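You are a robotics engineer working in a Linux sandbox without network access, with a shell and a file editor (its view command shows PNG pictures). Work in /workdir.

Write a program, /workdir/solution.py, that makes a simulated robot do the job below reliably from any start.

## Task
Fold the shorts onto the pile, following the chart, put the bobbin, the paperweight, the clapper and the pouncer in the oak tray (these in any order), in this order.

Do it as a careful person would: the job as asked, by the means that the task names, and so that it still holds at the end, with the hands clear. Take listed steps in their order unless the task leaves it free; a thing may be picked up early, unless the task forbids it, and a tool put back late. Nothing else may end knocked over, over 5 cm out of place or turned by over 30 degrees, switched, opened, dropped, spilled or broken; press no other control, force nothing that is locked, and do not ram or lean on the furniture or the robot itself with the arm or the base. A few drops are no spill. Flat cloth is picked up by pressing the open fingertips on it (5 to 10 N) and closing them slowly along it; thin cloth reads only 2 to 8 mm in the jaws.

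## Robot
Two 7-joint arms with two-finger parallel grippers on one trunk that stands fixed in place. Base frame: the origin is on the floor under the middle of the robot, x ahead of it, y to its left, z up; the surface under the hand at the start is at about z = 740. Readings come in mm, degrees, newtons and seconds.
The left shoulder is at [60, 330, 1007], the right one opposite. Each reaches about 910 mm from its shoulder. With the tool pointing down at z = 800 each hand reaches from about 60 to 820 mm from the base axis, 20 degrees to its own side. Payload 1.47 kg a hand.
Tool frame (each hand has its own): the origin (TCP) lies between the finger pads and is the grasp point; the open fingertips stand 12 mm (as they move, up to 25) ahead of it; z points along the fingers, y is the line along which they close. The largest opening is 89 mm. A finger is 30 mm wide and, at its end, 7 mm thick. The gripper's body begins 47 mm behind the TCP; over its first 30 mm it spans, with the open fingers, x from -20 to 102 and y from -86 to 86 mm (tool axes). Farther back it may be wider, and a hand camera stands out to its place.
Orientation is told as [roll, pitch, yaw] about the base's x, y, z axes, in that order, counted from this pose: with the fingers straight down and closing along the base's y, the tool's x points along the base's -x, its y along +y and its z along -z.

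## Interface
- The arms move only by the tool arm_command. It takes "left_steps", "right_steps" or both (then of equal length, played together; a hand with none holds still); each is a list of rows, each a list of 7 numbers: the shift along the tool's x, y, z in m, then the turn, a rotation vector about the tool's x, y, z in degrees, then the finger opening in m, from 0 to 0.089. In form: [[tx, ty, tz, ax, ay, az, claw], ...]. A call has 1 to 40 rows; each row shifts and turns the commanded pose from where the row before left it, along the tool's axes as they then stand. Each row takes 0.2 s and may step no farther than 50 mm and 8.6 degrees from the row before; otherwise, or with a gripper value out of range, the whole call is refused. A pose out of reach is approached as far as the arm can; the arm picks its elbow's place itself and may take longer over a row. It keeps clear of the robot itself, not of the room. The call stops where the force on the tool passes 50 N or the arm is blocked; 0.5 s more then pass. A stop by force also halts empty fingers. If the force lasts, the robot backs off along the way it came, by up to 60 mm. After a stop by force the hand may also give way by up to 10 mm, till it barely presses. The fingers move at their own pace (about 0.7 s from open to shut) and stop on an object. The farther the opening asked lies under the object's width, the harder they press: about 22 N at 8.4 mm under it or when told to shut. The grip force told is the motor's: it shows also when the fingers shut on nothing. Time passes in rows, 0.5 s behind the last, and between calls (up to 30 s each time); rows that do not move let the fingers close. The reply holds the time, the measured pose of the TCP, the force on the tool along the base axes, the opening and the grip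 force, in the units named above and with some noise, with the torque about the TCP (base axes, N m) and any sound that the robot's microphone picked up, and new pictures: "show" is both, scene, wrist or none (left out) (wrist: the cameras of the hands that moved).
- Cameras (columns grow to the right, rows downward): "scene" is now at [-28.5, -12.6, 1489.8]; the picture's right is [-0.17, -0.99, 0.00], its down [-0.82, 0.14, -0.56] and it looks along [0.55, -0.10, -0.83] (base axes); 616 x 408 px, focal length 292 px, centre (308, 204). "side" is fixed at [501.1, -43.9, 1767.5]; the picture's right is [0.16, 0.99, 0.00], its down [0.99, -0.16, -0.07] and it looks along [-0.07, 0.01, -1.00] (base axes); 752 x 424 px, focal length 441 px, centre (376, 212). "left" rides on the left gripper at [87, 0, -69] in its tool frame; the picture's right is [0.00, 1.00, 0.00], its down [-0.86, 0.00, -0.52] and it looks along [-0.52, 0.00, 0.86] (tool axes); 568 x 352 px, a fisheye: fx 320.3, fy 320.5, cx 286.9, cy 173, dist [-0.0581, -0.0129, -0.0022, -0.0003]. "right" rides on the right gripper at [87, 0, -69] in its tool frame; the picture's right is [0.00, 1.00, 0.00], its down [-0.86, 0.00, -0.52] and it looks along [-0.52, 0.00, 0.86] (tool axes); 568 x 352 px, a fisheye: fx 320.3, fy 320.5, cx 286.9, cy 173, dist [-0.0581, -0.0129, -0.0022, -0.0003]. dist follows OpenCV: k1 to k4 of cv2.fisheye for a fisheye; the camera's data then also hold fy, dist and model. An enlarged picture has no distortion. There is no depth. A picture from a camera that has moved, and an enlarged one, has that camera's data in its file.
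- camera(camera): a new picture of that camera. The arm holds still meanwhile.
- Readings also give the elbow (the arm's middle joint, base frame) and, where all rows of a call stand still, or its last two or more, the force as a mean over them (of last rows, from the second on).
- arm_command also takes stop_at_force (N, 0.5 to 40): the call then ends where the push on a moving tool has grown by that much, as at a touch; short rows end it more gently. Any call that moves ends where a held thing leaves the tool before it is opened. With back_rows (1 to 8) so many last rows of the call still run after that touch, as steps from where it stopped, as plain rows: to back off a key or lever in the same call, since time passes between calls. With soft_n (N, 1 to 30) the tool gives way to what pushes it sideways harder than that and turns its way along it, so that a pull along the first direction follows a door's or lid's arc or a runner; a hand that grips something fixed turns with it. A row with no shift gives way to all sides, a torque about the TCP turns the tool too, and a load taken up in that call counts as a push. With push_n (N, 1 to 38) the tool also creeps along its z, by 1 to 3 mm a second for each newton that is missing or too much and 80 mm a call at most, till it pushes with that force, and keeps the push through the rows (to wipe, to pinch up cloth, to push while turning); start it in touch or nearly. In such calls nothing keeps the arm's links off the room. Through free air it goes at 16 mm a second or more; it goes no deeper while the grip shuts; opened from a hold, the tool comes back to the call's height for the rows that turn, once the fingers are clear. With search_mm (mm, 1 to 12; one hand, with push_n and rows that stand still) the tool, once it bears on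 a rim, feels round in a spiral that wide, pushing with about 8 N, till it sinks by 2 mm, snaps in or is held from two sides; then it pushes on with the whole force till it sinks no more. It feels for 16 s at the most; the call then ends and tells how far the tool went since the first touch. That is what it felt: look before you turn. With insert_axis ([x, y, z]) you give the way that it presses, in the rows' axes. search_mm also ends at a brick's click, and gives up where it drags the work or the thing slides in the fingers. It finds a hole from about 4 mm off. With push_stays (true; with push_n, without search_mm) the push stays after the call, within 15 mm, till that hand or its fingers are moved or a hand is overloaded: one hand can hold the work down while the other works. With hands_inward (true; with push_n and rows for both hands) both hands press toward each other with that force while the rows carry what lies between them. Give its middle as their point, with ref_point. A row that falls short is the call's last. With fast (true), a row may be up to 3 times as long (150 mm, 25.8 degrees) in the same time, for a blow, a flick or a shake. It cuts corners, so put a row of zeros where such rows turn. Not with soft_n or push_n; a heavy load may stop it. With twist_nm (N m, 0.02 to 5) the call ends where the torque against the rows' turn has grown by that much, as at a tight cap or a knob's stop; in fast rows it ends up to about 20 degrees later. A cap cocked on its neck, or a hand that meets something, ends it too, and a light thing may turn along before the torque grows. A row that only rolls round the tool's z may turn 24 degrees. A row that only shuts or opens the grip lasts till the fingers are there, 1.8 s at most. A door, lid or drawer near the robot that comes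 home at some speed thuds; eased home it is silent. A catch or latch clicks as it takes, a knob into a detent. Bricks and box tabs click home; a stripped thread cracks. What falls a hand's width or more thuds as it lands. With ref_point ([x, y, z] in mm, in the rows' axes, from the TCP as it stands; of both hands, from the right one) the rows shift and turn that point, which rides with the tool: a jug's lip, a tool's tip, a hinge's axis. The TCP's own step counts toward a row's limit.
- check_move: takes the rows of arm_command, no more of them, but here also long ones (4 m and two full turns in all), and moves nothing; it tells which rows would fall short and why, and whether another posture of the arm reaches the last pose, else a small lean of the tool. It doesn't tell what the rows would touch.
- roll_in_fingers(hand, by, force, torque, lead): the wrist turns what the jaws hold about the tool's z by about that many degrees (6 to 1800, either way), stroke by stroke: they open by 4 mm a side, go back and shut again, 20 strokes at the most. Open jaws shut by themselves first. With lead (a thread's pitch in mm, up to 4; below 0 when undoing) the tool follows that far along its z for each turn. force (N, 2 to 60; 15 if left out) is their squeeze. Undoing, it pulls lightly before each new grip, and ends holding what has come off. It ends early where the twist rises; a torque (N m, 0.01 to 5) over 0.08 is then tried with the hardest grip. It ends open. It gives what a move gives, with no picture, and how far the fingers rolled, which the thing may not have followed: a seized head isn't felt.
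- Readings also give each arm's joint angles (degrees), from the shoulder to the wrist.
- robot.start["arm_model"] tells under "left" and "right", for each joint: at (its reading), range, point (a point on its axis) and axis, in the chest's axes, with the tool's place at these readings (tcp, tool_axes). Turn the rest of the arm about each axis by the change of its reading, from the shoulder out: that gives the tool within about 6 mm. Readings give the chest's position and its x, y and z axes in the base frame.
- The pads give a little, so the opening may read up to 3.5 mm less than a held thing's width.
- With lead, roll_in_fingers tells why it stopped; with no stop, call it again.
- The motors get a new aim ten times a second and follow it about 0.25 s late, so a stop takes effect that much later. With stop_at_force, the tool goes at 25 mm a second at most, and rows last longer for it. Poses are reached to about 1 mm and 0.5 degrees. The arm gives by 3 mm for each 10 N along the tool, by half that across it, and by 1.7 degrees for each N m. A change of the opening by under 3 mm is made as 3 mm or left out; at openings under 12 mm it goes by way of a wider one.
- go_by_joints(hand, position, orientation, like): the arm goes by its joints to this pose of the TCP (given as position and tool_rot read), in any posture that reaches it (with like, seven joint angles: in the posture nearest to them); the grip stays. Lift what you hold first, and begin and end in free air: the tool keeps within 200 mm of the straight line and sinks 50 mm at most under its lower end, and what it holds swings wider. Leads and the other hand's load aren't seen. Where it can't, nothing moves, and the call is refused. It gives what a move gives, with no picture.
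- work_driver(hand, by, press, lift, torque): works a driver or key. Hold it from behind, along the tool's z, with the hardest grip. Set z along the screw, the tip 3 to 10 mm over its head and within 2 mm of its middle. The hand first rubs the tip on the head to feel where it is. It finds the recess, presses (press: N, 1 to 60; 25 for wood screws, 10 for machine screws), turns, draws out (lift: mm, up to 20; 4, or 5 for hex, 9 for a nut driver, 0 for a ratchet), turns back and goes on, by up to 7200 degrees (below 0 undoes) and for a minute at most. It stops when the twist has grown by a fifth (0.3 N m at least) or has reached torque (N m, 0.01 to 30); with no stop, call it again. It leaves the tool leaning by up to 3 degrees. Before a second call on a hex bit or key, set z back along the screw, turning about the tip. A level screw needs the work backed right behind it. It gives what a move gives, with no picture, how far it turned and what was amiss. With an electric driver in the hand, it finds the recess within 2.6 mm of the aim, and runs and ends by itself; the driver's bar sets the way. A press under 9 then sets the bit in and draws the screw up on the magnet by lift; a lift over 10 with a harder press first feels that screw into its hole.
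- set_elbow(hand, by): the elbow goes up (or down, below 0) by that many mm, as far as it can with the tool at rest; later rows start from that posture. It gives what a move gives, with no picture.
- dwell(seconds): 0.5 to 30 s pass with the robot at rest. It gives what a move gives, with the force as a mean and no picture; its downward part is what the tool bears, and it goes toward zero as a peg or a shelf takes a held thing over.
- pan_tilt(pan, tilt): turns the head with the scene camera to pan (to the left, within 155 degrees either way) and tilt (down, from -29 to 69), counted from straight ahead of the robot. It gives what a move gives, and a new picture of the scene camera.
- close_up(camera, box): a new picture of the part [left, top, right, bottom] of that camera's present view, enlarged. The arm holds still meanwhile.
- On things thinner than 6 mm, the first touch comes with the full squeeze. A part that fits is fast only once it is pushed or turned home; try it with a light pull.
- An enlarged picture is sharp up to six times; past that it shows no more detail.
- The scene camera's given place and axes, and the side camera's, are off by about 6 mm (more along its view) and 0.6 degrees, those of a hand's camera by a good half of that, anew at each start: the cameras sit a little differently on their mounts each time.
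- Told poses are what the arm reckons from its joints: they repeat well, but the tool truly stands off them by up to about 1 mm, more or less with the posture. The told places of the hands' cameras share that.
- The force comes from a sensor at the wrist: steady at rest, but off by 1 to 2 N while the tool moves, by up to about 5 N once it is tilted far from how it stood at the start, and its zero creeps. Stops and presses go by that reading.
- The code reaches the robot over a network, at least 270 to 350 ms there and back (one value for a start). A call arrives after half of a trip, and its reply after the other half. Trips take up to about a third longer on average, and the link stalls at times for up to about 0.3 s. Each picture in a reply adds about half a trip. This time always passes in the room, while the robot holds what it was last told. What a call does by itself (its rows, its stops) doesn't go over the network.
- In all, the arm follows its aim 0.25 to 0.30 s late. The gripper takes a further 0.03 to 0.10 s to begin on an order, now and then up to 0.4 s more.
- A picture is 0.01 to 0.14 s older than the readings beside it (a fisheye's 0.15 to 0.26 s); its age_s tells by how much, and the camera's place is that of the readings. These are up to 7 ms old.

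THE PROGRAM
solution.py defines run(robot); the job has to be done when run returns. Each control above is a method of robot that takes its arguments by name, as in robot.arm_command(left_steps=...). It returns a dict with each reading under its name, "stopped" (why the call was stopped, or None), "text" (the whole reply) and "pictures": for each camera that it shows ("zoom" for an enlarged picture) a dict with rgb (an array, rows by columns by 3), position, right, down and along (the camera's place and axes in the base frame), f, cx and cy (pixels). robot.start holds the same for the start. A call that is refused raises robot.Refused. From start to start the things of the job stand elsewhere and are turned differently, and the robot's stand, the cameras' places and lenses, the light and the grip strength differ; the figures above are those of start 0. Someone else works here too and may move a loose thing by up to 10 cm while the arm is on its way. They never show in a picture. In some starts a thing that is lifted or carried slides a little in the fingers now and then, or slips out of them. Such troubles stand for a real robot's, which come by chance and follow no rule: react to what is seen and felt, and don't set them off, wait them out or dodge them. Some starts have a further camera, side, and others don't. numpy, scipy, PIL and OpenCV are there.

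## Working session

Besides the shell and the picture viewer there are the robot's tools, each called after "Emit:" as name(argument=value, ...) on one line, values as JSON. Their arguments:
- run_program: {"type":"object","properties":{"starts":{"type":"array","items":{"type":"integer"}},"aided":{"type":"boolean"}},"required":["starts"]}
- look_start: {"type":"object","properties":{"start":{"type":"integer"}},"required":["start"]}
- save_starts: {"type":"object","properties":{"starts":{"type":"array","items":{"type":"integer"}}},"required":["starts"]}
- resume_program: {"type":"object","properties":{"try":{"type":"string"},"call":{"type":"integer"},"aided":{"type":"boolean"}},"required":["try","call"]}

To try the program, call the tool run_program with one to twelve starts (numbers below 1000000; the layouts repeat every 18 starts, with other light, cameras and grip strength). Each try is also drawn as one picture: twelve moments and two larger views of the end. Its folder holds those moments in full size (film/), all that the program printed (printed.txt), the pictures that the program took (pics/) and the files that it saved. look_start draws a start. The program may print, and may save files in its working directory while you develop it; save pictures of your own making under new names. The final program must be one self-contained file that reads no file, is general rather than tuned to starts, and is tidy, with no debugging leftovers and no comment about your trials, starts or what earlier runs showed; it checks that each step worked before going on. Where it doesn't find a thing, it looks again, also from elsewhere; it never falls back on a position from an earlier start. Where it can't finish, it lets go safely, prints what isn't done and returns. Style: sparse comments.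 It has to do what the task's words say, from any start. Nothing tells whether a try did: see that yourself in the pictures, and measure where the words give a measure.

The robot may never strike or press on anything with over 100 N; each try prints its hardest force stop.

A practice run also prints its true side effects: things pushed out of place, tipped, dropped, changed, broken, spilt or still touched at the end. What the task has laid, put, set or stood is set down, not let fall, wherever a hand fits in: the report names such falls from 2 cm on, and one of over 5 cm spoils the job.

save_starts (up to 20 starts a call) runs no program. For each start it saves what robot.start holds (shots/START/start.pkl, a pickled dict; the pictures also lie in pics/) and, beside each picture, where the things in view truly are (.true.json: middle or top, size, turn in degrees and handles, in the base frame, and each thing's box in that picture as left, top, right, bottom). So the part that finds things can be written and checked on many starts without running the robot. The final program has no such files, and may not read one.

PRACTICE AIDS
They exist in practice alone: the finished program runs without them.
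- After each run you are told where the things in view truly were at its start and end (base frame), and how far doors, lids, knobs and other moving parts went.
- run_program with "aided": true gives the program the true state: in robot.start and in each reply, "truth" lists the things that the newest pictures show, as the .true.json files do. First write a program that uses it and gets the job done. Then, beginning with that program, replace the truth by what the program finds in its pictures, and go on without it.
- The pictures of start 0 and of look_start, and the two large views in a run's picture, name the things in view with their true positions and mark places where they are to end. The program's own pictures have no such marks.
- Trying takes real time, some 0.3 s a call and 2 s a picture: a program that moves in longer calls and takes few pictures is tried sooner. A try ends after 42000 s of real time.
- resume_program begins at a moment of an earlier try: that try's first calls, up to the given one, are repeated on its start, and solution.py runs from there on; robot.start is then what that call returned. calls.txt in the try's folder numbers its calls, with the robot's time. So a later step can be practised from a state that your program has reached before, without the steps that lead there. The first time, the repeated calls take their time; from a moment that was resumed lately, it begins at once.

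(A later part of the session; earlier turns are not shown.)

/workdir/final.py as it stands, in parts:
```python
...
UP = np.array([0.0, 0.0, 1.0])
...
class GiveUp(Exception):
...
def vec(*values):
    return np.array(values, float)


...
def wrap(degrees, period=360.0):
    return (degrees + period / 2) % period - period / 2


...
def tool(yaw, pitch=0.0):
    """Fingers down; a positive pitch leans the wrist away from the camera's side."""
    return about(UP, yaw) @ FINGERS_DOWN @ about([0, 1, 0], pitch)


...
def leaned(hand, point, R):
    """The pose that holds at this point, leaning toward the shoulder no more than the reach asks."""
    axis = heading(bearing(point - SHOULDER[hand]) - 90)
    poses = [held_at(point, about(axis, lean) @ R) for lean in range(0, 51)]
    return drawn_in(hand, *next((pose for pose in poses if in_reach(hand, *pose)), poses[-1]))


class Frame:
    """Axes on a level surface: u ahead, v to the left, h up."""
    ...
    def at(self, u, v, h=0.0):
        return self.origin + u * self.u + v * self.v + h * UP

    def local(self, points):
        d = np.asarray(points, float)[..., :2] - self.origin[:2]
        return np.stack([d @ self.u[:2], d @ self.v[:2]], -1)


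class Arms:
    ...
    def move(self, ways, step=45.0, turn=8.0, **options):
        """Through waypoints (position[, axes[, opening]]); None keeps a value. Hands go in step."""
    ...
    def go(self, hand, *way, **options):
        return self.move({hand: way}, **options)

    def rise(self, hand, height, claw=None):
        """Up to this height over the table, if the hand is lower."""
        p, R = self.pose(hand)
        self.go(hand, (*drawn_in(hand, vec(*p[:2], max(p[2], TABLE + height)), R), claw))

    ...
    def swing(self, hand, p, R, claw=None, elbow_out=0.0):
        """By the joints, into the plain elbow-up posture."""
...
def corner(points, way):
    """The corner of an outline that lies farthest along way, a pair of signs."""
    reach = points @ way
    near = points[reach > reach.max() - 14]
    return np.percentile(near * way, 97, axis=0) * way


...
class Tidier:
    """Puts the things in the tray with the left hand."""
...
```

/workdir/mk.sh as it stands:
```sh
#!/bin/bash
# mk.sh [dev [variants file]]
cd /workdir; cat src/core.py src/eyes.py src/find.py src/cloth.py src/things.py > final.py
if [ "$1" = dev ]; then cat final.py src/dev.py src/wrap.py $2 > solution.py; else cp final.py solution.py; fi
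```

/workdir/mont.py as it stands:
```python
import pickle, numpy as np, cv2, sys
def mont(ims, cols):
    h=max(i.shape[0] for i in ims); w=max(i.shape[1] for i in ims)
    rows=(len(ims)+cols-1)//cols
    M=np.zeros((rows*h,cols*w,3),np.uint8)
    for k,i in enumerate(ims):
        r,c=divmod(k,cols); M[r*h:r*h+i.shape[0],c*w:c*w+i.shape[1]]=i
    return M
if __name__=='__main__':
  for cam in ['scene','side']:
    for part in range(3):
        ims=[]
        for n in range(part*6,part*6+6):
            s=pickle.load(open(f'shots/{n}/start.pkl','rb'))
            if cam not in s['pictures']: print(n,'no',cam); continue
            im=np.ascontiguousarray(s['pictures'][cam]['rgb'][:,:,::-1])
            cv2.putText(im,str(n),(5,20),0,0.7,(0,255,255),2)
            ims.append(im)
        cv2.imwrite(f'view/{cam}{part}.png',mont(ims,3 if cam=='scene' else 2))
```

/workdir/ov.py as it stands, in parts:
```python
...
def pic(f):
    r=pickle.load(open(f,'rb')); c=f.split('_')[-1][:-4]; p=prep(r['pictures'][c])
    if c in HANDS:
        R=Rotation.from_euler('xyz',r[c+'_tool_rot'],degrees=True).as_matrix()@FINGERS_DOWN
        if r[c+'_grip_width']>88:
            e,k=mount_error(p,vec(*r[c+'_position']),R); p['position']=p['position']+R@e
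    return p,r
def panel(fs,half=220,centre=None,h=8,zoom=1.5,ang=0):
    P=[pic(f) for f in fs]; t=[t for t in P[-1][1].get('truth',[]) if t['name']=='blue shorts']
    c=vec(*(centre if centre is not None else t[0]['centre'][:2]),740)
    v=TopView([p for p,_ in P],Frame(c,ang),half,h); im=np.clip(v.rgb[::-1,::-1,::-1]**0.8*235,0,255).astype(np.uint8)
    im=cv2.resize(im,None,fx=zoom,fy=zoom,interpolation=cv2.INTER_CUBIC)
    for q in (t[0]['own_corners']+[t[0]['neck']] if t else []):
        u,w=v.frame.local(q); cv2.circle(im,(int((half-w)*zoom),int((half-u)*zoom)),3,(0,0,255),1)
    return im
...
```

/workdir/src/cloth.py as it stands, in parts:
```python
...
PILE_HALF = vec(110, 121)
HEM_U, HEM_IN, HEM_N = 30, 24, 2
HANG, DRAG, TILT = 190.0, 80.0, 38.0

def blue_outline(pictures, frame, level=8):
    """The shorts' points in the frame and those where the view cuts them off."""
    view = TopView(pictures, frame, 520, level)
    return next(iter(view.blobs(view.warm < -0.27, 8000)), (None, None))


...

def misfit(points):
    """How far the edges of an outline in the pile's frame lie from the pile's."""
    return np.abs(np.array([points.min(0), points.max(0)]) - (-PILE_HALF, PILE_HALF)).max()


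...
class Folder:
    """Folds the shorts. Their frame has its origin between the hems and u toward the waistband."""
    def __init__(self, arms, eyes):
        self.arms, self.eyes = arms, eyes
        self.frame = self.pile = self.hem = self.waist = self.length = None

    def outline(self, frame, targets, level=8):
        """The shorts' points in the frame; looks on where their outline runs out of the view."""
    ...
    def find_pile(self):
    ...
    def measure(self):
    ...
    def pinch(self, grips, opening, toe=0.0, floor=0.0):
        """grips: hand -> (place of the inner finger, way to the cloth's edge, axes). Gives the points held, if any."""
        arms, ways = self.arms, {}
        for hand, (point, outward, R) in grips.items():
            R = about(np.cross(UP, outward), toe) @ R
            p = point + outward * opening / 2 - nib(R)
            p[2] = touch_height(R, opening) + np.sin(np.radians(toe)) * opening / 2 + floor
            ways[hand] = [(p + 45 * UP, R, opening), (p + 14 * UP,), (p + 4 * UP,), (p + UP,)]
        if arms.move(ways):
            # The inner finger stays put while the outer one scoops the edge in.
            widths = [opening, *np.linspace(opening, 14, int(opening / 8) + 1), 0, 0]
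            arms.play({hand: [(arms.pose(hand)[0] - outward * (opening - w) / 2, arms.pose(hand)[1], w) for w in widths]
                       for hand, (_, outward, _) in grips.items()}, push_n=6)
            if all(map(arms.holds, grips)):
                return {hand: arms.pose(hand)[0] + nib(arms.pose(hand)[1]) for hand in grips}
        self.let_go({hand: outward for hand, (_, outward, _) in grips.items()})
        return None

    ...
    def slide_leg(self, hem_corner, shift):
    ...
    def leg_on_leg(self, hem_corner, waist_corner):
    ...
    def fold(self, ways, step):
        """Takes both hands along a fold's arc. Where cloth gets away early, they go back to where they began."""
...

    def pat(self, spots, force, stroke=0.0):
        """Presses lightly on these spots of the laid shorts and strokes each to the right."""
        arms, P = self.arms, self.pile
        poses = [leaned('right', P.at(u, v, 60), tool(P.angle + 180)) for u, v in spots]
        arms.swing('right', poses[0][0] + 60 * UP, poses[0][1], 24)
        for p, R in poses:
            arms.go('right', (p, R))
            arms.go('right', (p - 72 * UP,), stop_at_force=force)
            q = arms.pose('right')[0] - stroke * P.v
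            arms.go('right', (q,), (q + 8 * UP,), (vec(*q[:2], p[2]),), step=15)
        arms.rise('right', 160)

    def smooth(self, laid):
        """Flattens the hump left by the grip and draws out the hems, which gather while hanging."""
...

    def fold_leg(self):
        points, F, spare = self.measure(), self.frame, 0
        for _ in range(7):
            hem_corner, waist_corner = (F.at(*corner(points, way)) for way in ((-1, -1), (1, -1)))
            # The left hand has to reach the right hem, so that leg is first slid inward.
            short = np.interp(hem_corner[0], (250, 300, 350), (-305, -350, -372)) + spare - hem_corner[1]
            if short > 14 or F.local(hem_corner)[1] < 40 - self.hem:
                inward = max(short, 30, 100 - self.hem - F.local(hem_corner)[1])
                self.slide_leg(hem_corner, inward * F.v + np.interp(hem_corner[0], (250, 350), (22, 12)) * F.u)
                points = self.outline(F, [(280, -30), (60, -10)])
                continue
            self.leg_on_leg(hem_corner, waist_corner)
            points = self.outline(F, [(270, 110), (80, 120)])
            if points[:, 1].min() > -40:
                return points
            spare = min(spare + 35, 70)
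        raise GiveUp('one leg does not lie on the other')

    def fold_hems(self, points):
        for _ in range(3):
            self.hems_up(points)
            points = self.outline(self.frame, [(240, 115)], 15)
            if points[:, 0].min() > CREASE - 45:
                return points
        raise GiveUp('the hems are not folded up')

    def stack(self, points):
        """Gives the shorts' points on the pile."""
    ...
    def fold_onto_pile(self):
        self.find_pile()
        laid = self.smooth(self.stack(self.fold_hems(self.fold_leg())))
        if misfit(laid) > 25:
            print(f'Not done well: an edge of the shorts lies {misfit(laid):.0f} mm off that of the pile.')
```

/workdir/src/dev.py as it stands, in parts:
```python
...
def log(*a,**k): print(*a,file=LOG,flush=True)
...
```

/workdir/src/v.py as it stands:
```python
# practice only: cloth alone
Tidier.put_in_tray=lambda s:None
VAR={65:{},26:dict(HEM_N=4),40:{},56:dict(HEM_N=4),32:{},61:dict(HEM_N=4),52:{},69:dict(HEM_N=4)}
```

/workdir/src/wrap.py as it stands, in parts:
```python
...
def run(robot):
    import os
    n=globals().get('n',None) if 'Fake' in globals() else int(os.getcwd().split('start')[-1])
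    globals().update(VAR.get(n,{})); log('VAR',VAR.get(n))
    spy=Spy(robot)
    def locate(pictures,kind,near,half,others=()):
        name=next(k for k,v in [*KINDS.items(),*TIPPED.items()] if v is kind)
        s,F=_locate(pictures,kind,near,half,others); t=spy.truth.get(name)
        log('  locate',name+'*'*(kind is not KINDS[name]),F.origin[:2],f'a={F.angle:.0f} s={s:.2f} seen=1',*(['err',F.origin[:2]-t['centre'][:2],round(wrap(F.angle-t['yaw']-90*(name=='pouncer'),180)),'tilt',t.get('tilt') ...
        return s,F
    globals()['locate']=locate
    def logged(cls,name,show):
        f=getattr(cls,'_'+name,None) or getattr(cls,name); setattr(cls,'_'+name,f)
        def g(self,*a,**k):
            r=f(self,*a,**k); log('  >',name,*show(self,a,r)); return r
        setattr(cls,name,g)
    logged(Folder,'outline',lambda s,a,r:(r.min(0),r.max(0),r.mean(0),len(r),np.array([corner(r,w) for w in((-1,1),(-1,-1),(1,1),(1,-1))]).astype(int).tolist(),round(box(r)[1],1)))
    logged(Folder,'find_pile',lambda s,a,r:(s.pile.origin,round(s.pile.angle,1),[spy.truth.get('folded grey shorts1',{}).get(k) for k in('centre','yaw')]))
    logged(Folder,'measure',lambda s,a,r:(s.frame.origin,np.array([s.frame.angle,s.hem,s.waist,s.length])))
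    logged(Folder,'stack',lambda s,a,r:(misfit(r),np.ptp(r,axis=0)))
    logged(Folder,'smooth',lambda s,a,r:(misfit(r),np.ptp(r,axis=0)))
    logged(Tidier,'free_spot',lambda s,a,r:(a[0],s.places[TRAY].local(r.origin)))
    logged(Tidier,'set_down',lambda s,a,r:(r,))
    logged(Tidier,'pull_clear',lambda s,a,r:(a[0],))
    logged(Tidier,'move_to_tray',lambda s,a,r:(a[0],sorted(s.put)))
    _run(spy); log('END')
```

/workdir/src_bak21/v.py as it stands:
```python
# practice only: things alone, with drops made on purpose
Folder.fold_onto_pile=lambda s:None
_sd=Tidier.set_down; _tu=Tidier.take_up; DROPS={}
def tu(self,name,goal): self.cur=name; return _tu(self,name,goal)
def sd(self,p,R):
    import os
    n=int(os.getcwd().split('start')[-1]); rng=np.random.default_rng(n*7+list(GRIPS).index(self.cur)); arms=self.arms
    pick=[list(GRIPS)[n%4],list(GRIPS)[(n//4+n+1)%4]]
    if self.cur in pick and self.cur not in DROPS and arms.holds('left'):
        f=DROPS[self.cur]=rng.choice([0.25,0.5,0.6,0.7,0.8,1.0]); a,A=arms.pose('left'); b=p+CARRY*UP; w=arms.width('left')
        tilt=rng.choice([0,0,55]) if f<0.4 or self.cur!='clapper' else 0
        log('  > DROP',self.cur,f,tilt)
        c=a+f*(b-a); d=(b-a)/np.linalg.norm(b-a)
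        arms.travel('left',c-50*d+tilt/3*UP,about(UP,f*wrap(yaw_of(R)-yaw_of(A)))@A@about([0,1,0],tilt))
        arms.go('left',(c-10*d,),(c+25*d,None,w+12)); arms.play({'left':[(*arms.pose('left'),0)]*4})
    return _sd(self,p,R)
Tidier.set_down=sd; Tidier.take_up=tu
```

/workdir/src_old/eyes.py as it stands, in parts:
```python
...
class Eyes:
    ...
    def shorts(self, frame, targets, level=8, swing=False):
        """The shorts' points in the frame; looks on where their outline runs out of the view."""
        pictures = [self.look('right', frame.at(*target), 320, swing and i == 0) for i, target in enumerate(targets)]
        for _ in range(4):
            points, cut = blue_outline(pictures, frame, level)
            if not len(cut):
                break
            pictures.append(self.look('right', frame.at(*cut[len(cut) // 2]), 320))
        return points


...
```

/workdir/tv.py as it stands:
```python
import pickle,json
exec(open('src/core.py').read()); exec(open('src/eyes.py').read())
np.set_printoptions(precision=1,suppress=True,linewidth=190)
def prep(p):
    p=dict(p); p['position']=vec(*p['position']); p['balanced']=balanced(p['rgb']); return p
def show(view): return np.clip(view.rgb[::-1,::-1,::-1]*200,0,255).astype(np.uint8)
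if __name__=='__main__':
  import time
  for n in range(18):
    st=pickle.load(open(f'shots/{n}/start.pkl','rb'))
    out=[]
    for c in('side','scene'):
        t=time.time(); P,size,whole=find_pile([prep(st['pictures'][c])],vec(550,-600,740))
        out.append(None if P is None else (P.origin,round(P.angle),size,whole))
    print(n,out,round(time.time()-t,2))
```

```bash
cd /workdir; sed -n '11,75p' runs/025_start69/log.txt | grep -v go_by | sed -e 's/ q=.*ey=[0-9-]*//; s/ rt=[0-9]*//' | uniq -f2 | cut -c1-170 | head -48; for n in 65 26 40 56 32 61 52; do echo $n $(grep "right truth" runs/025_start$n/log.txt | awk '{print $NF}' | uniq | tail -2) $(grep "> stack\|> smooth" runs/025_start$n/log.txt); done; python3 fin.py 025 65 26 40 56 32 61 52 | cut -c1-70
```

```text
#10 right truth [484,-300,743] [[303,-60,748],[303,-540,748],[667,-448,748],[666,-155,752]] [667,-300,742] 759
  > outline [  -4. -237.] [361. 241.] [168.7   2.1] 140631 [[-4, 241], [-3, -236], [361, 149], [361, -145]] 0.1
  > measure [ 301.5 -298.7  740. ] [  0.1 238.7 147.  364.5]
#11 arm_c t=19.9 r p=[366,-302,989] r=[0,7,-175] F=[0.7,0.5,-0.6] w=56.0 g=0.1  
#13 arm_c t=24.1 r p=[351,-472,765] r=[0,0,90] F=[0.1,0.3,0.8] w=56.0 g=0.0  
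#14 arm_c t=25.4 r p=[351,-472,764] r=[0,0,90] F=[-0.4,0.7,2.7] w=56.0 g=1.0  
#15 arm_c t=28.9 r p=[368,-285,884] r=[0,0,90] F=[0.6,0.4,-0.1] w=56.0 g=0.0  
#16 arm_c t=30.4 r p=[368,-285,884] r=[0,0,90] F=[0.6,0.3,-0.3] w=88.8 g=0.1  
#18 right truth [481,-261,746] [[303,-59,746],[280,-344,745],[622,-442,745],[666,-155,752]] [664,-300,742] 782
  > outline [ -21. -141.] [364. 238.] [175.8  48.6] 111351 [[0, 238], [-21, -52], [364, 146], [328, -140]] -7.5
#23 arm_c t=40.8 r p=[413,-232,975] r=[0,20,-164] F=[0.4,0.4,0.2] w=56.0 g=0.0  
#25 arm_c t=45.7 r p=[331,-285,765] r=[0,0,90] F=[0.4,0.0,4.0] w=56.4 g=0.6  
#26 arm_c t=47.0 r p=[331,-285,765] r=[0,0,90] F=[0.4,0.0,3.9] w=56.0 g=0.6  
#27 arm_c t=49.7 r p=[350,-255,885] r=[0,0,90] F=[0.7,0.7,-0.2] w=56.0 g=0.1  
#28 arm_c t=51.2 r p=[350,-255,885] r=[0,0,90] F=[0.5,0.6,-0.2] w=88.8 g=0.0  
#30 right truth [482,-258,746] [[303,-59,745],[278,-314,744],[621,-442,745],[666,-155,751]] [664,-300,742] 771
  > outline [ -22. -140.] [364. 237.] [178.4  51.1] 108673 [[0, 237], [-21, -34], [364, 146], [328, -139]] -8.4
#37 arm_c t=68.2 l p=[305,-263,830] r=[0,0,155] F=[0.3,0.0,-0.4] w=88.8 g=0.0  
#38 arm_c t=70.3 l p=[297,-331,766] r=[0,0,155] F=[0.1,-0.4,1.7] w=46.0 g=0.1  
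#38 arm_c t=70.3 r p=[614,-440,769] r=[0,-10,-22] F=[1.0,1.1,1.6] w=46.0 g=0.4  
#39 arm_c t=73.0 l p=[306,-312,766] r=[1,0,155] F=[0.2,-1.4,4.3] w=0.0 g=22.1  
#39 arm_c t=73.0 r p=[615,-418,770] r=[0,-10,-23] F=[1.2,-1.3,6.3] w=2.8 g=27.7  
#40 arm_c t=75.1 l p=[303,-318,808] r=[0,0,155] F=[0.3,-0.5,0.1] w=40.0 g=0.0  
#40 arm_c t=75.1 r p=[614,-424,810] r=[0,-10,-22] F=[0.8,0.6,-0.1] w=39.6 g=0.1  
#41 arm_c t=77.3 l p=[319,-308,873] r=[0,0,155] F=[0.6,-0.4,-0.1] w=40.0 g=0.2  
#41 arm_c t=77.3 r p=[525,-465,879] r=[0,-10,-22] F=[0.6,0.5,-0.1] w=39.6 g=0.1  
#43 arm_c t=82.2 r p=[525,-465,879] r=[0,-10,-22] F=[0.2,0.3,-0.1] w=88.8 g=0.0  
#45 right truth [482,-258,746] [[303,-58,744],[279,-313,742],[622,-429,749],[666,-157,751]] [664,-299,742] 770
  > outline [ -20. -130.] [365. 239.] [177.4  53. ] 107790 [[1, 238], [-19, -37], [365, 144], [327, -129]] -5.0
#50 arm_c t=93.8 r p=[328,-322,993] r=[0,5,-178] F=[0.7,0.4,0.2] w=56.0 g=0.0  
#52 arm_c t=98.8 r p=[334,-270,766] r=[0,0,90] F=[0.4,0.6,4.8] w=56.4 g=1.2  
#53 arm_c t=100.0 r p=[333,-270,767] r=[0,0,90] F=[0.4,0.6,4.2] w=56.0 g=0.6  
#54 arm_c t=102.5 r p=[352,-234,886] r=[0,0,90] F=[0.6,0.5,-0.1] w=56.0 g=0.1  
#55 arm_c t=104.0 r p=[352,-234,886] r=[0,0,90] F=[0.6,0.3,-0.2] w=88.8 g=0.1  
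#57 right truth [484,-252,747] [[303,-59,744],[285,-280,742],[616,-432,749],[666,-157,751]] [663,-302,742] 773
  > outline [ -14. -132.] [364. 237.] [181.   58.2] 103058 [[1, 237], [-12, -19], [364, 145], [328, -131]] -16.8
65 809 806 > stack 12.0 [224. 231.] > smooth 10.0 [225. 233.]
26 811 810 > stack 12.0 [220. 223.] > smooth 10.0 [221. 225.]
40 809 805 > stack 19.0 [213. 226.] > smooth 13.0 [216. 233.]
56 811 805 > stack 10.0 [215. 226.] > smooth 10.0 [217. 224.]
32 806 799 > stack 15.0 [227. 237.] > smooth 17.0 [230. 236.]
61 812 803 > stack 11.0 [216. 237.] > smooth 11.0 [220. 237.]
52 810 802 > stack 12.0 [224. 233.] > smooth 12.0 [226. 233.]
65 {} [-111. -108.] [114. 125.] [225. 233.] 806.0 f2 ['-110.', '-109.'
26 {HEM_N: 4} [-111. -109.] [110. 116.] [221. 225.] 810.0 f2 ['-111.',
40 {} [-112. -105.] [104. 128.] [216. 233.] 805.0 f2 ['-112.', '-102.'
56 {HEM_N: 4} [-115. -111.] [102. 112.] [217. 223.] 805.0 f2 ['-115.',
32 {} [-103. -100.] [125. 132.] [228. 232.] 799.0 f2 ['-104.', '-106.'
61 {HEM_N: 4} [-118. -107.] [101. 130.] [219. 237.] 803.0 f2 ['-117.',
52 {} [-108. -106.] [117. 125.] [225. 231.] 802.0 f2 ['-110.', '-109.'
```

View /workdir/view/s.png

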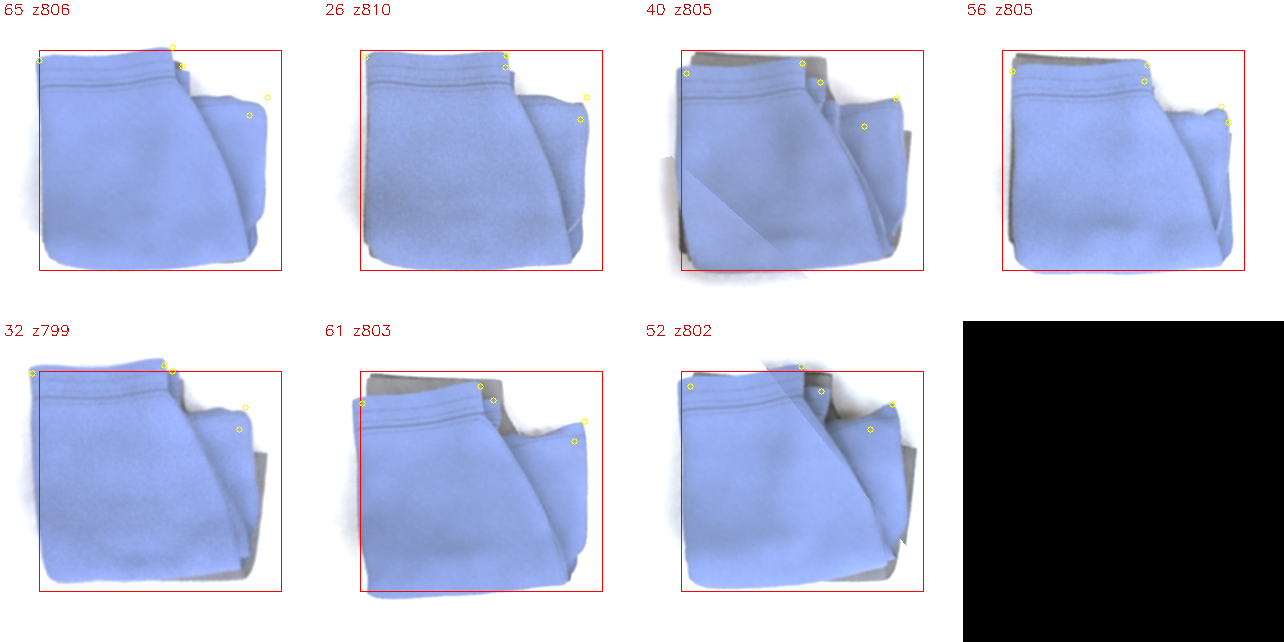

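```bash
cd /workdir && cat st.py; python3 - <<'EOF'
from ov import *
def ks(d,k):
    L=open(d+'/log.txt').read().split('\n'); out=[];cur=[]
    for l in L:
        if ' right truth' in l: cur.append(int(l.split()[0][1:]))
        if l.startswith('  > '):
            if '> outline' in l: out.append(cur)
            cur=[]
    return [f'{d}/v{i:03d}_right.pkl' for i in out[k]]
ims=[panel(ks(d,k),half=270,zoom=0.8) for d,k in (('runs/025_start69',1),('runs/025_start69',2),('runs/015_start33',1),('runs/024_start64',1),('runs/025_start52',1),('runs/025_start65',1))]
cv2.imwrite('view/s.png',mont(ims,3))
EOF
```

```text
import sys,glob
from ov import *
# python3 st.py RUN stage n n n : top views of the k-th outline
def stage(run,n,k,half=230,zoom=1.0):
    d=f'runs/{run}_start{n}'; L=open(d+'/log.txt').read().split('\n'); G=[]; cur=[]
    for l in L:
        if ' right truth' in l: cur.append(int(l.split()[0][1:]))
        if '> outline' in l: G.append(cur)
        if '  > ' in l: cur=[]
    return panel([f'{d}/v{i:03d}_right.pkl' for i in G[k]],half,zoom=zoom)
if __name__=='__main__':
    run=sys.argv[1]; ims=[]
    for k in sys.argv[2].split(','):
        for n in sys.argv[3:]:
            im=stage(run,n,int(k),200); cv2.putText(im,n,(3,14),0,0.5,(0,0,200),1); ims.append(im)
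    cv2.imwrite('view/s.png',mont(ims,4))
```

View /workdir/view/s.png

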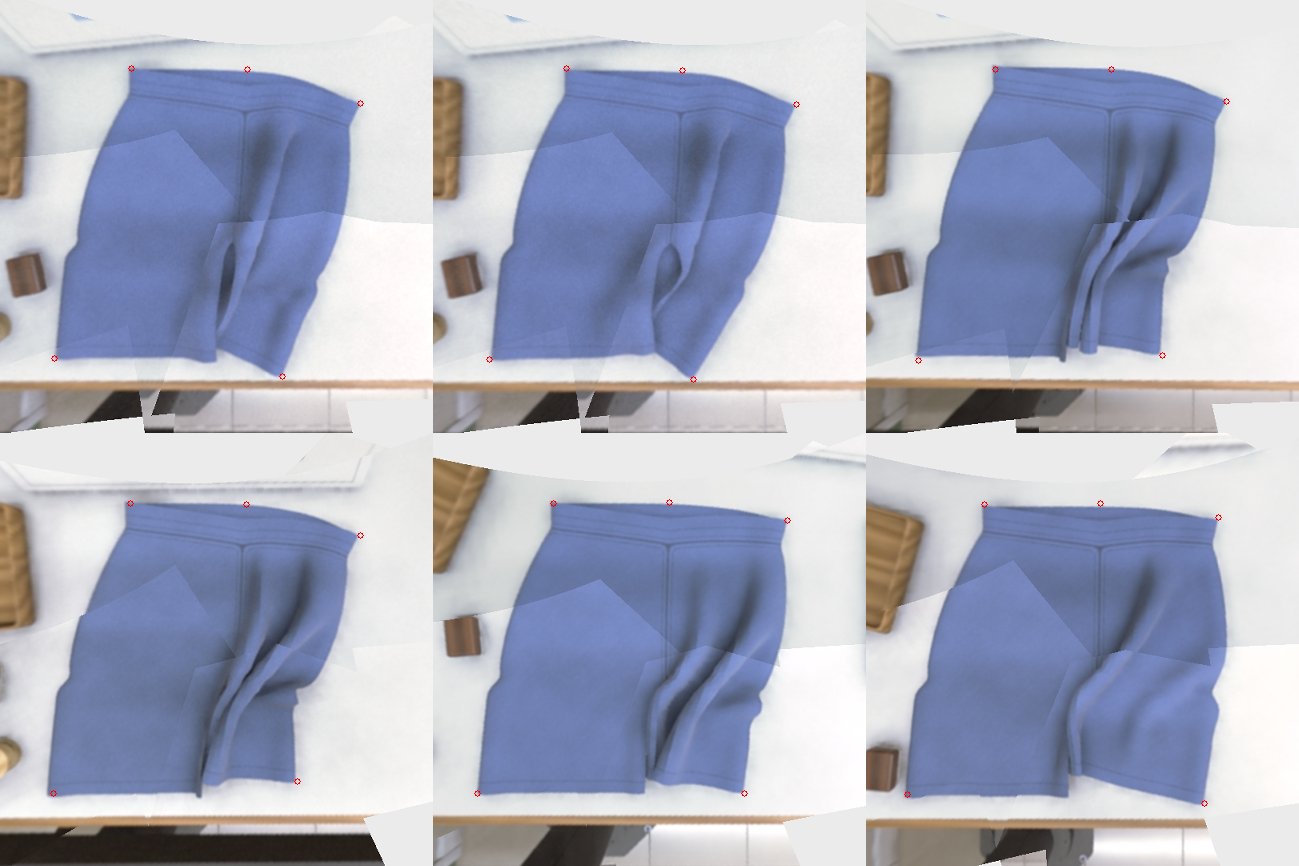

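```bash
cd /workdir && cat > tk.py <<'EOF'
from ov import *
import re
exec(open('src/cloth.py').read().split('class Folder')[0])
def within(points,way):
    tip=points[(points@way).argmax()]
    return points[np.linalg.norm(points-tip,axis=1)<50].mean(0)
for d in sorted(glob.glob('runs/02[345]_start*'))+['runs/015_start33']:
    L=open(d+'/log.txt').read().split('\n'); G=[]; cur=[]
    for l in L:
        if ' right truth' in l: cur.append(int(l.split()[0][1:]))
        if '> outline' in l: G.append(cur)
        if '  > ' in l: cur=[]
    i=[k for k,l in enumerate(L) if '> measure' in l][0]; m=[float(x) for x in re.findall(r'-?\d+\.?\d*',L[i])]
    F=Frame(vec(*m[:3]),m[3]); f=[re.search(r'p=\S+ r=\S+ F=\S+',l).group() for l in L[i:i+7] if ' arm_c' in l and 'p=' in l and int(re.search(r'p=\[\S+,(\d+)\]',l).group(1))<775]
    for k in (1,2) if d.endswith('69') else (1,):
        P=[pic(f'{d}/v{j:03d}_right.pkl') for j in G[k]]; t=[t for t in P[-1][1]['truth'] if t['name']=='blue shorts'][0]
        pts=blue_outline([p for p,_ in P],F)[0]; c=F.local(t['own_corners'][1])
        print(d[5:],c.round(),'old',(corner(pts,(-1,-1))-c).round(),'new',(within(pts,(-1,-0.75))-22-c).round(),f[-1].split()[0].split(',')[-1],f[-1].split(',')[-1])
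EOF
python3 tk.py
```

```text
023_start26 [  -9. -128.] old [ 0. -2.] new [ 3. -5.] 765] 2.4]
023_start30 [  -7. -135.] old [-0. -2.] new [ 3. -5.] 764] 3.8]
023_start31 [  10. -141.] old [3. 5.] new [4. 3.] 765] 2.6]
023_start32 [  -8. -146.] old [4. 4.] new [6. 2.] 765] 2.5]
023_start34 [   1. -110.] old [-1.  2.] new [ 1. -1.] 764] 2.6]
023_start35 [ -12. -141.] old [ 2. -1.] new [ 4. -4.] 765] 2.5]
023_start40 [  -9. -134.] old [4. 1.] new [ 5. -1.] 764] 5.1]
023_start54 [ -11. -140.] old [-0. -7.] new [  3. -10.] 764] 3.4]
023_start55 [ 15. -60.] old [0. 1.] new [ 1. -0.] 764] 2.7]
023_start56 [  -9. -125.] old [ 1. -1.] new [ 4. -5.] 764] 2.5]
023_start57 [ 14. -57.] old [1. 3.] new [2. 1.] 765] 2.8]
023_start59 [   8. -104.] old [1. 2.] new [ 3. -1.] 764] 3.0]
024_start26 [  -8. -130.] old [ 1. -1.] new [ 4. -4.] 765] 3.0]
024_start32 [  -1. -142.] old [4. 6.] new [5. 4.] 765] 2.4]
024_start40 [ -11. -123.] old [ 4. -1.] new [ 6. -3.] 765] 3.6]
024_start56 [ -11. -141.] old [ 1. -2.] new [ 2. -4.] 764] 2.5]
024_start57 [ 16. -61.] old [0. 3.] new [0. 2.] 765] 2.9]
024_start61 [  -7. -137.] old [2. 3.] new [3. 1.] 764] 3.4]
024_start64 [ 14. -67.] old [-0.  4.] new [0. 3.] 764] 3.1]
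024_start65 [ -14. -140.] old [3. 1.] new [ 4. -1.] 764] 2.4]
025_start26 [ -10. -125.] old [ 1. -1.] new [ 4. -5.] 765] 2.6]
025_start32 [  -0. -128.] old [4. 6.] new [5. 4.] 765] 2.7]
025_start40 [  -7. -113.] old [4. 1.] new [ 6. -2.] 765] 2.5]
025_start52 [ -0. -94.] old [2. 0.] new [ 4. -1.] 765] 2.9]
025_start56 [  -2. -110.] old [ 2. -1.] new [ 3. -4.] 764] 3.4]
025_start61 [   2. -126.] old [-0.  3.] new [1. 1.] 765] 2.4]
025_start65 [  -9. -130.] old [0. 1.] new [ 2. -2.] 764] 2.8]
025_start69 [-22. -45.] old [ 2. -7.] new [ 6. -8.] 764] 2.7]
025_start69 [-24. -15.] old [  4. -20.] new [  9. -14.] 764] 2.7]
015_start33 [  6. -65.] old [1. 3.] new [3. 1.] 765] 3.3]
```

```bash
cd /workdir && python3 - <<'EOF'
s=open('src/cloth.py').read()
def rep(a,b):
    global s
    assert s.count(a)==1,a
    s=s.replace(a,b)
rep("HEM_U, HEM_IN, HEM_N = 30, 24, 2\n","")
a=s.index("    def pat(self"); b=s.index("    def fold_leg(self)")
s=s[:a]+'''    def pat_down(self, laid):
        """Flattens the hump that the grip has left by the fold."""
        arms, P = self.arms, self.pile
        poses = [leaned('right', P.at(laid[:, 0].min() + 42, laid[:, 1].max() - v, 60), tool(P.angle + 180))
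                 for v in (70, 120, 165)]
        arms.swing('right', poses[0][0] + 60 * UP, poses[0][1], 30)
        for p, R in poses:
            arms.go('right', (p, R))
            arms.go('right', (p - 62 * UP,), stop_at_force=6)
            arms.go('right', (p,))
        arms.rise('right', 160)

'''+s[b:]
a=s.index("    def fold_leg(self)"); b=s.index("    def fold_hems(self")
s=s[:a]+'''    def fold_leg(self):
        points, F = self.measure(), self.frame
        nearer = deeper = 0
        for _ in range(7):
            u, v = right_hem_corner(points)
            hem_corner, waist_corner = F.at(u, v), F.at(*corner(points, (1, -1)))
            # The left hand has to reach the right hem, so that leg is first slid inward.
            short = np.interp(hem_corner[0], (250, 300, 350), (-305, -360, -376)) + nearer - hem_corner[1]
            if short > 16 or v < 40 - self.hem:
                inward = max(short, 30, 100 - self.hem - v)
                self.slide_leg(hem_corner, inward * F.v + np.interp(hem_corner[0], (250, 350), (22, 12)) * F.u)
                points = self.outline(F, [(280, -30), (60, -10)])
                continue
            self.leg_on_leg(hem_corner + deeper * F.v, waist_corner + deeper * F.v)
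            points = self.outline(F, [(270, 110), (80, 120)])
            if points[:, 1].min() > -40:
                return points
            if self.reached:
                deeper = min(deeper + 5, 10)
            else:
                nearer += 30
        raise GiveUp('one leg does not lie on the other')

'''+s[b:]
rep("        if arms.move(ways):\n            # The inner","        self.reached = arms.move(ways)\n        if self.reached:\n            # The inner")
rep("self.hem = self.waist = self.length = None\n","self.hem = self.waist = self.length = None\n        self.reached = True\n")
rep('''def misfit(points):''','''def right_hem_corner(points):
    """Where a square corner with the same cloth round it would lie; the leg may have swung."""
    tip = points[(points @ (-1, -0.75)).argmax()]
    return points[np.linalg.norm(points - tip, axis=1) < 50].mean(0) - (24, 19)


def misfit(points):''')
rep('''        laid = self.smooth(self.stack(self.fold_hems(self.fold_leg())))
        if misfit(laid) > 25:
            print(f'Not done well: an edge of the shorts lies {misfit(laid):.0f} mm off that of the pile.')''',
'''        self.pat_down(self.stack(self.fold_hems(self.fold_leg())))
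        off = misfit(self.outline(self.pile, [(0, 0)]))
        if off > 25:
            print(f'Not done well: an edge of the shorts lies {off:.0f} mm off that of the pile.')''')
open('src/cloth.py','w').write(s)
w=open('src/wrap.py').read().replace("\n    logged(Folder,'smooth',lambda s,a,r:(misfit(r),np.ptp(r,axis=0)))","")
open('src/wrap.py','w').write(w)
open('src/v.py','w').write('''# practice only: cloth alone; in some starts the first laying is put off on purpose
Tidier.put_in_tray=lambda s:None
OFF=None
VAR={72:dict(OFF=(10,38)),74:dict(OFF=(-36,-5)),77:dict(OFF=(15,-32))}
_op=Folder.onto_pile
def op(self,F,points,turn_over):
    P=self.pile
    if OFF and turn_over: self.pile=Frame(P.at(*OFF),P.angle)
    r=_op(self,F,points,turn_over); self.pile=P; log('  > onto_pile',r); return r
Folder.onto_pile=op
''')
EOF
./mk.sh dev src/empty.py; python3 tf.py 0 15 11 2>&1 | tail -5; ./mk.sh dev src/v.py
```

```text
0 [ 303. -200.] t 331 calls 155 gap 149 39 y 371 28 J7 157 [] 
15 [ 303. -300.] t 332 calls 155 gap 149 39 y 363 87 J7 167 [] 
11 [ 353. -250.] t 331 calls 155 gap 149 39 y 359 87 J7 157 [] 
```

Emit:
run_program(starts=[69,87,72,74,77], aided=true)

```text
start 69: the program ran to its end; ended at 172 s after 83 calls; force stops 0; side effects: none; picture: runs/026_start69/film.png
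truly, at the start (base frame, mm): blue shorts middle [484.0, -300.0, 743.0], its own corners (two of the hem, then the upper outer ends) [[303.0, -60.0, 748.0], [303.0, -540.0, 748.0], [667.0, -448.0, 748.0], [666.0, -155.0, 752.0]], the middle of its top edge [667.0, -300.0, 742.0], 100% lying open; bobbin middle [400.0, 245.0, 760.0], turned 10.0 degrees; hem tray top [581.0, 76.0, 744.0], turned -92.0 degrees; paperweight middle [421.0, 136.0, 758.0], turned 8.0 degrees; clapper middle [344.0, 58.0, 756.0], turned 87.0 degrees; pouncer middle [410.0, -30.0, 753.0], turned -77.0 degrees; oak tray middle [581.0, 76.0, 752.0], turned -92.0 degrees; folding chart middle [801.0, -224.0, 873.0], turned -85.0 degrees
truly, at the end (base frame, mm): blue shorts middle [443.0, -704.0, 781.0], its own corners (two of the hem, then the upper outer ends) [[469.0, -823.0, 772.0], [494.0, -838.0, 770.0], [531.0, -752.0, 772.0], [547.0, -753.0, 785.0]], the middle of its top edge [564.0, -620.0, 774.0], 32% lying open; bobbin middle [400.0, 245.0, 760.0], turned 10.0 degrees; hem tray top [581.0, 76.0, 744.0], turned -92.0 degrees; paperweight middle [421.0, 136.0, 758.0], turned 8.0 degrees; clapper middle [344.0, 58.0, 756.0], turned 87.0 degrees; pouncer middle [410.0, -30.0, 753.0], turned -77.0 degrees; oak tray middle [581.0, 76.0, 752.0], turned -92.0 degrees; folding chart middle [801.0, -224.0, 873.0], turned -85.0 degrees

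start 87: the program ran to its end; ended at 177 s after 83 calls; force stops 0; side effects: none; picture: runs/026_start87/film.png
truly, at the start (base frame, mm): blue shorts middle [484.0, -300.0, 743.0], its own corners (two of the hem, then the upper outer ends) [[303.0, -60.0, 748.0], [303.0, -540.0, 748.0], [667.0, -448.0, 748.0], [666.0, -155.0, 752.0]], the middle of its top edge [667.0, -300.0, 742.0], 100% lying open; bobbin middle [400.0, 245.0, 760.0], turned 10.0 degrees; hem tray top [581.0, 76.0, 744.0], turned -92.0 degrees; paperweight middle [421.0, 136.0, 758.0], turned 8.0 degrees; clapper middle [344.0, 58.0, 756.0], turned 87.0 degrees; pouncer middle [410.0, -30.0, 753.0], turned -77.0 degrees; oak tray middle [581.0, 76.0, 752.0], turned -92.0 degrees; folding chart middle [801.0, -224.0, 873.0], turned -85.0 degrees
truly, at the end (base frame, mm): blue shorts middle [442.0, -703.0, 781.0], its own corners (two of the hem, then the upper outer ends) [[473.0, -821.0, 772.0], [496.0, -830.0, 778.0], [525.0, -760.0, 772.0], [541.0, -759.0, 788.0]], the middle of its top edge [564.0, -627.0, 775.0], 30% lying open; bobbin middle [400.0, 245.0, 760.0], turned 10.0 degrees; hem tray top [581.0, 76.0, 744.0], turned -92.0 degrees; paperweight middle [421.0, 136.0, 758.0], turned 8.0 degrees; clapper middle [344.0, 58.0, 756.0], turned 87.0 degrees; pouncer middle [410.0, -30.0, 753.0], turned -77.0 degrees; oak tray middle [581.0, 76.0, 752.0], turned -92.0 degrees; folding chart middle [801.0, -224.0, 873.0], turned -85.0 degrees

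start 72: the program ran to its end; ended at 167 s after 82 calls; force stops 0; side effects: none; picture: runs/026_start72/film.png
truly, at the start (base frame, mm): blue shorts middle [484.0, -200.0, 743.0], its own corners (two of the hem, then the upper outer ends) [[303.0, 40.0, 748.0], [303.0, -440.0, 748.0], [667.0, -348.0, 748.0], [666.0, -55.0, 752.0]], the middle of its top edge [667.0, -200.0, 742.0], 100% lying open; bobbin middle [323.0, 106.0, 760.0], turned 94.0 degrees; hem tray top [582.0, 120.0, 744.0], turned -99.0 degrees; paperweight middle [443.0, 154.0, 758.0], turned 97.0 degrees; clapper middle [441.0, 274.0, 756.0], turned -105.0 degrees; pouncer middle [415.0, 81.0, 753.0], turned -82.0 degrees; oak tray middle [582.0, 120.0, 752.0], turned -99.0 degrees
truly, at the end (base frame, mm): blue shorts middle [512.0, -544.0, 779.0], its own corners (two of the hem, then the upper outer ends) [[513.0, -646.0, 772.0], [563.0, -675.0, 777.0], [613.0, -606.0, 770.0], [623.0, -592.0, 789.0]], the middle of its top edge [635.0, -479.0, 747.0], 32% lying open; bobbin middle [323.0, 106.0, 760.0], turned 94.0 degrees; hem tray top [582.0, 120.0, 744.0], turned -99.0 degrees; paperweight middle [443.0, 154.0, 758.0], turned 97.0 degrees; clapper middle [441.0, 274.0, 756.0], turned -105.0 degrees; pouncer middle [415.0, 81.0, 753.0], turned -82.0 degrees; oak tray middle [582.0, 120.0, 752.0], turned -99.0 degrees; folded grey shorts middle [497.0, -600.0, 763.0], turned -100.0 degrees; folded grey shorts middle [496.0, -588.0, 747.0], turned -102.0 degrees
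Stopped, because the pile is not in sight. Not done: folding the shorts onto the pile, putting the clapper in the tray, putting the pouncer in the tray, putting the paperweight in the tray, putting the bobbin in the tray.

start 74: the program ran to its end; ended at 164 s after 80 calls; force stops 0; side effects: none; picture: runs/026_start74/film.png
truly, at the start (base frame, mm): blue shorts middle [584.0, -250.0, 743.0], its own corners (two of the hem, then the upper outer ends) [[403.0, -10.0, 748.0], [403.0, -490.0, 748.0], [767.0, -398.0, 748.0], [766.0, -105.0, 752.0]], the middle of its top edge [767.0, -250.0, 742.0], 100% lying open; bobbin middle [426.0, 171.0, 760.0], turned 2.0 degrees; hem tray top [678.0, 69.0, 744.0], turned -83.0 degrees; paperweight middle [584.0, 249.0, 758.0], turned 89.0 degrees; clapper middle [453.0, 265.0, 756.0], turned 145.0 degrees; pouncer middle [501.0, 56.0, 753.0], turned 24.0 degrees; oak tray middle [678.0, 69.0, 752.0], turned -83.0 degrees
truly, at the end (base frame, mm): blue shorts middle [537.0, -652.0, 778.0], its own corners (two of the hem, then the upper outer ends) [[603.0, -755.0, 779.0], [625.0, -770.0, 781.0], [640.0, -680.0, 773.0], [650.0, -675.0, 790.0]], the middle of its top edge [635.0, -544.0, 776.0], 30% lying open; bobbin middle [426.0, 171.0, 760.0], turned 2.0 degrees; hem tray top [678.0, 69.0, 744.0], turned -83.0 degrees; paperweight middle [584.0, 249.0, 758.0], turned 89.0 degrees; clapper middle [453.0, 265.0, 756.0], turned 145.0 degrees; pouncer middle [501.0, 56.0, 753.0], turned 24.0 degrees; folded grey shorts middle [594.0, -664.0, 763.0], turned -87.0 degrees; folded grey shorts middle [591.0, -665.0, 747.0], turned -89.0 degrees; oak tray middle [678.0, 69.0, 752.0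], turned -83.0 degrees
Stopped, because the pile is not in sight. Not done: folding the shorts onto the pile, putting the clapper in the tray, putting the pouncer in the tray, putting the paperweight in the tray, putting the bobbin in the tray.

start 77: the program ran to its end; ended at 175 s after 86 calls; force stops 0; side effects: none; picture: runs/026_start77/film.png
truly, at the start (base frame, mm): blue shorts middle [434.0, -200.0, 743.0], its own corners (two of the hem, then the upper outer ends) [[253.0, 40.0, 748.0], [253.0, -440.0, 748.0], [617.0, -348.0, 748.0], [616.0, -55.0, 752.0]], the middle of its top edge [617.0, -200.0, 742.0], 100% lying open; bobbin middle [433.0, 58.0, 760.0], turned 95.0 degrees; hem tray top [587.0, 152.0, 744.0], turned -102.0 degrees; paperweight middle [354.0, 246.0, 758.0], turned -18.0 degrees; clapper middle [276.0, 143.0, 756.0], turned -56.0 degrees; pouncer middle [278.0, 247.0, 753.0], turned -2.0 degrees; oak tray middle [587.0, 152.0, 752.0], turned -102.0 degrees; folding chart middle [808.0, -287.0, 873.0], turned -89.0 degrees
truly, at the end (base frame, mm): blue shorts middle [545.0, -565.0, 782.0], its own corners (two of the hem, then the upper outer ends) [[594.0, -669.0, 756.0], [610.0, -672.0, 750.0], [639.0, -601.0, 758.0], [665.0, -585.0, 781.0]], the middle of its top edge [648.0, -471.0, 769.0], 31% lying open; bobbin middle [433.0, 58.0, 760.0], turned 95.0 degrees; hem tray top [587.0, 152.0, 744.0], turned -102.0 degrees; paperweight middle [354.0, 246.0, 758.0], turned -18.0 degrees; clapper middle [276.0, 143.0, 756.0], turned -56.0 degrees; pouncer middle [278.0, 247.0, 753.0], turned -2.0 degrees; oak tray middle [587.0, 152.0, 752.0], turned -102.0 degrees; folded grey shorts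 middle [535.0, -554.0, 763.0], turned -87.0 degrees; folded grey shorts middle [531.0, -555.0, 747.0], turned -89.0 degrees
Stopped, because the pile is not in sight. Not done: folding the shorts onto the pile, putting the clapper in the tray, putting the pouncer in the tray, putting the paperweight in the tray, putting the bobbin in the tray.
```

```bash
cd /workdir && python3 - <<'EOF'
s=open('src/cloth.py').read()
a="""        for _ in range(3):
            self.find_pile()
"""
assert s.count(a)==1
s=s.replace(a,"""        for _ in range(4):
            if turn_over:
                self.find_pile()
""")
open('src/cloth.py','w').write(s)
EOF
./mk.sh dev src/v.py; sed -n '/def stack/,$p' src/cloth.py
```

```text
    def stack(self, points):
        """Gives the shorts' points on the pile."""
        source, turn_over = self.frame, True
        for _ in range(4):
            if turn_over:
                self.find_pile()
            if not self.onto_pile(source, points, turn_over):
                points = self.outline(source, [points.mean(0)], 15)
                continue
            laid = self.outline(self.pile, [(0, 0)])
            if np.abs(np.ptp(laid, axis=0) - 2 * PILE_HALF).max() > 45:
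                raise GiveUp('the shorts came undone on the way to the pile')
            if misfit(laid) < 28 or not turn_over:
                return laid
            source, points, turn_over = self.pile, laid, False
        raise GiveUp('the folded shorts cannot be lifted')

    def fold_onto_pile(self):
        self.find_pile()
        self.pat_down(self.stack(self.fold_hems(self.fold_leg())))
        off = misfit(self.outline(self.pile, [(0, 0)]))
        if off > 25:
            print(f'Not done well: an edge of the shorts lies {off:.0f} mm off that of the pile.')
```

Emit:
run_program(starts=[72,74,77], aided=true)

```text
start 72: the program ran to its end; ended at 201 s after 96 calls; force stops 0; side effects: none; picture: runs/027_start72/film.png
truly, at the start (base frame, mm): blue shorts middle [484.0, -200.0, 743.0], its own corners (two of the hem, then the upper outer ends) [[303.0, 40.0, 748.0], [303.0, -440.0, 748.0], [667.0, -348.0, 748.0], [666.0, -55.0, 752.0]], the middle of its top edge [667.0, -200.0, 742.0], 100% lying open; bobbin middle [323.0, 106.0, 760.0], turned 94.0 degrees; hem tray top [582.0, 120.0, 744.0], turned -99.0 degrees; paperweight middle [443.0, 154.0, 758.0], turned 97.0 degrees; clapper middle [441.0, 274.0, 756.0], turned -105.0 degrees; pouncer middle [415.0, 81.0, 753.0], turned -82.0 degrees; oak tray middle [582.0, 120.0, 752.0], turned -99.0 degrees
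truly, at the end (base frame, mm): blue shorts middle [493.0, -584.0, 782.0], its own corners (two of the hem, then the upper outer ends) [[518.0, -683.0, 772.0], [554.0, -705.0, 776.0], [575.0, -648.0, 781.0], [586.0, -634.0, 806.0]], the middle of its top edge [612.0, -519.0, 773.0], 30% lying open; bobbin middle [323.0, 106.0, 760.0], turned 94.0 degrees; hem tray top [582.0, 120.0, 744.0], turned -99.0 degrees; paperweight middle [443.0, 154.0, 758.0], turned 97.0 degrees; clapper middle [441.0, 274.0, 756.0], turned -105.0 degrees; pouncer middle [415.0, 81.0, 753.0], turned -82.0 degrees; oak tray middle [582.0, 120.0, 752.0], turned -99.0 degrees; folded grey shorts middle [497.0, -600.0, 763.0], turned -100.0 degrees; folded grey shorts middle [496.0, -588.0, 747.0], turned -102.0 degrees

start 74: the program ran to its end; ended at 209 s after 98 calls; force stops 0; side effects: none; picture: runs/027_start74/film.png
truly, at the start (base frame, mm): blue shorts middle [584.0, -250.0, 743.0], its own corners (two of the hem, then the upper outer ends) [[403.0, -10.0, 748.0], [403.0, -490.0, 748.0], [767.0, -398.0, 748.0], [766.0, -105.0, 752.0]], the middle of its top edge [767.0, -250.0, 742.0], 100% lying open; bobbin middle [426.0, 171.0, 760.0], turned 2.0 degrees; hem tray top [678.0, 69.0, 744.0], turned -83.0 degrees; paperweight middle [584.0, 249.0, 758.0], turned 89.0 degrees; clapper middle [453.0, 265.0, 756.0], turned 145.0 degrees; pouncer middle [501.0, 56.0, 753.0], turned 24.0 degrees; oak tray middle [678.0, 69.0, 752.0], turned -83.0 degrees
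truly, at the end (base frame, mm): blue shorts middle [593.0, -651.0, 783.0], its own corners (two of the hem, then the upper outer ends) [[667.0, -734.0, 777.0], [688.0, -735.0, 793.0], [677.0, -701.0, 794.0], [681.0, -686.0, 804.0]], the middle of its top edge [684.0, -564.0, 780.0], 27% lying open; bobbin middle [426.0, 171.0, 760.0], turned 2.0 degrees; hem tray top [678.0, 69.0, 744.0], turned -83.0 degrees; paperweight middle [584.0, 249.0, 758.0], turned 89.0 degrees; clapper middle [453.0, 265.0, 756.0], turned 145.0 degrees; pouncer middle [501.0, 56.0, 753.0], turned 24.0 degrees; oak tray middle [678.0, 69.0, 752.0], turned -83.0 degrees

start 77: the program ran to its end; ended at 222 s after 106 calls; force stops 0; side effects: none; picture: runs/027_start77/film.png
truly, at the start (base frame, mm): blue shorts middle [434.0, -200.0, 743.0], its own corners (two of the hem, then the upper outer ends) [[253.0, 40.0, 748.0], [253.0, -440.0, 748.0], [617.0, -348.0, 748.0], [616.0, -55.0, 752.0]], the middle of its top edge [617.0, -200.0, 742.0], 100% lying open; bobbin middle [433.0, 58.0, 760.0], turned 95.0 degrees; hem tray top [587.0, 152.0, 744.0], turned -102.0 degrees; paperweight middle [354.0, 246.0, 758.0], turned -18.0 degrees; clapper middle [276.0, 143.0, 756.0], turned -56.0 degrees; pouncer middle [278.0, 247.0, 753.0], turned -2.0 degrees; oak tray middle [587.0, 152.0, 752.0], turned -102.0 degrees; folding chart middle [808.0, -287.0, 873.0], turned -89.0 degrees
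truly, at the end (base frame, mm): blue shorts middle [526.0, -543.0, 782.0], its own corners (two of the hem, then the upper outer ends) [[568.0, -615.0, 775.0], [611.0, -643.0, 761.0], [626.0, -574.0, 772.0], [631.0, -565.0, 796.0]], the middle of its top edge [615.0, -437.0, 774.0], 29% lying open; bobbin middle [433.0, 58.0, 760.0], turned 95.0 degrees; hem tray top [587.0, 152.0, 744.0], turned -102.0 degrees; paperweight middle [354.0, 246.0, 758.0], turned -18.0 degrees; clapper middle [276.0, 143.0, 756.0], turned -56.0 degrees; pouncer middle [278.0, 247.0, 753.0], turned -2.0 degrees; oak tray middle [587.0, 152.0, 752.0], turned -102.0 degrees; folded grey shorts middle [535.0, -554.0, 763.0], turned -87.0 degrees; folded grey shorts middle [531.0, -555.0, 747.0], turned -89.0 degrees; folding chart middle [808.0, -287.0, 873.0], turned -89.0 degrees
```

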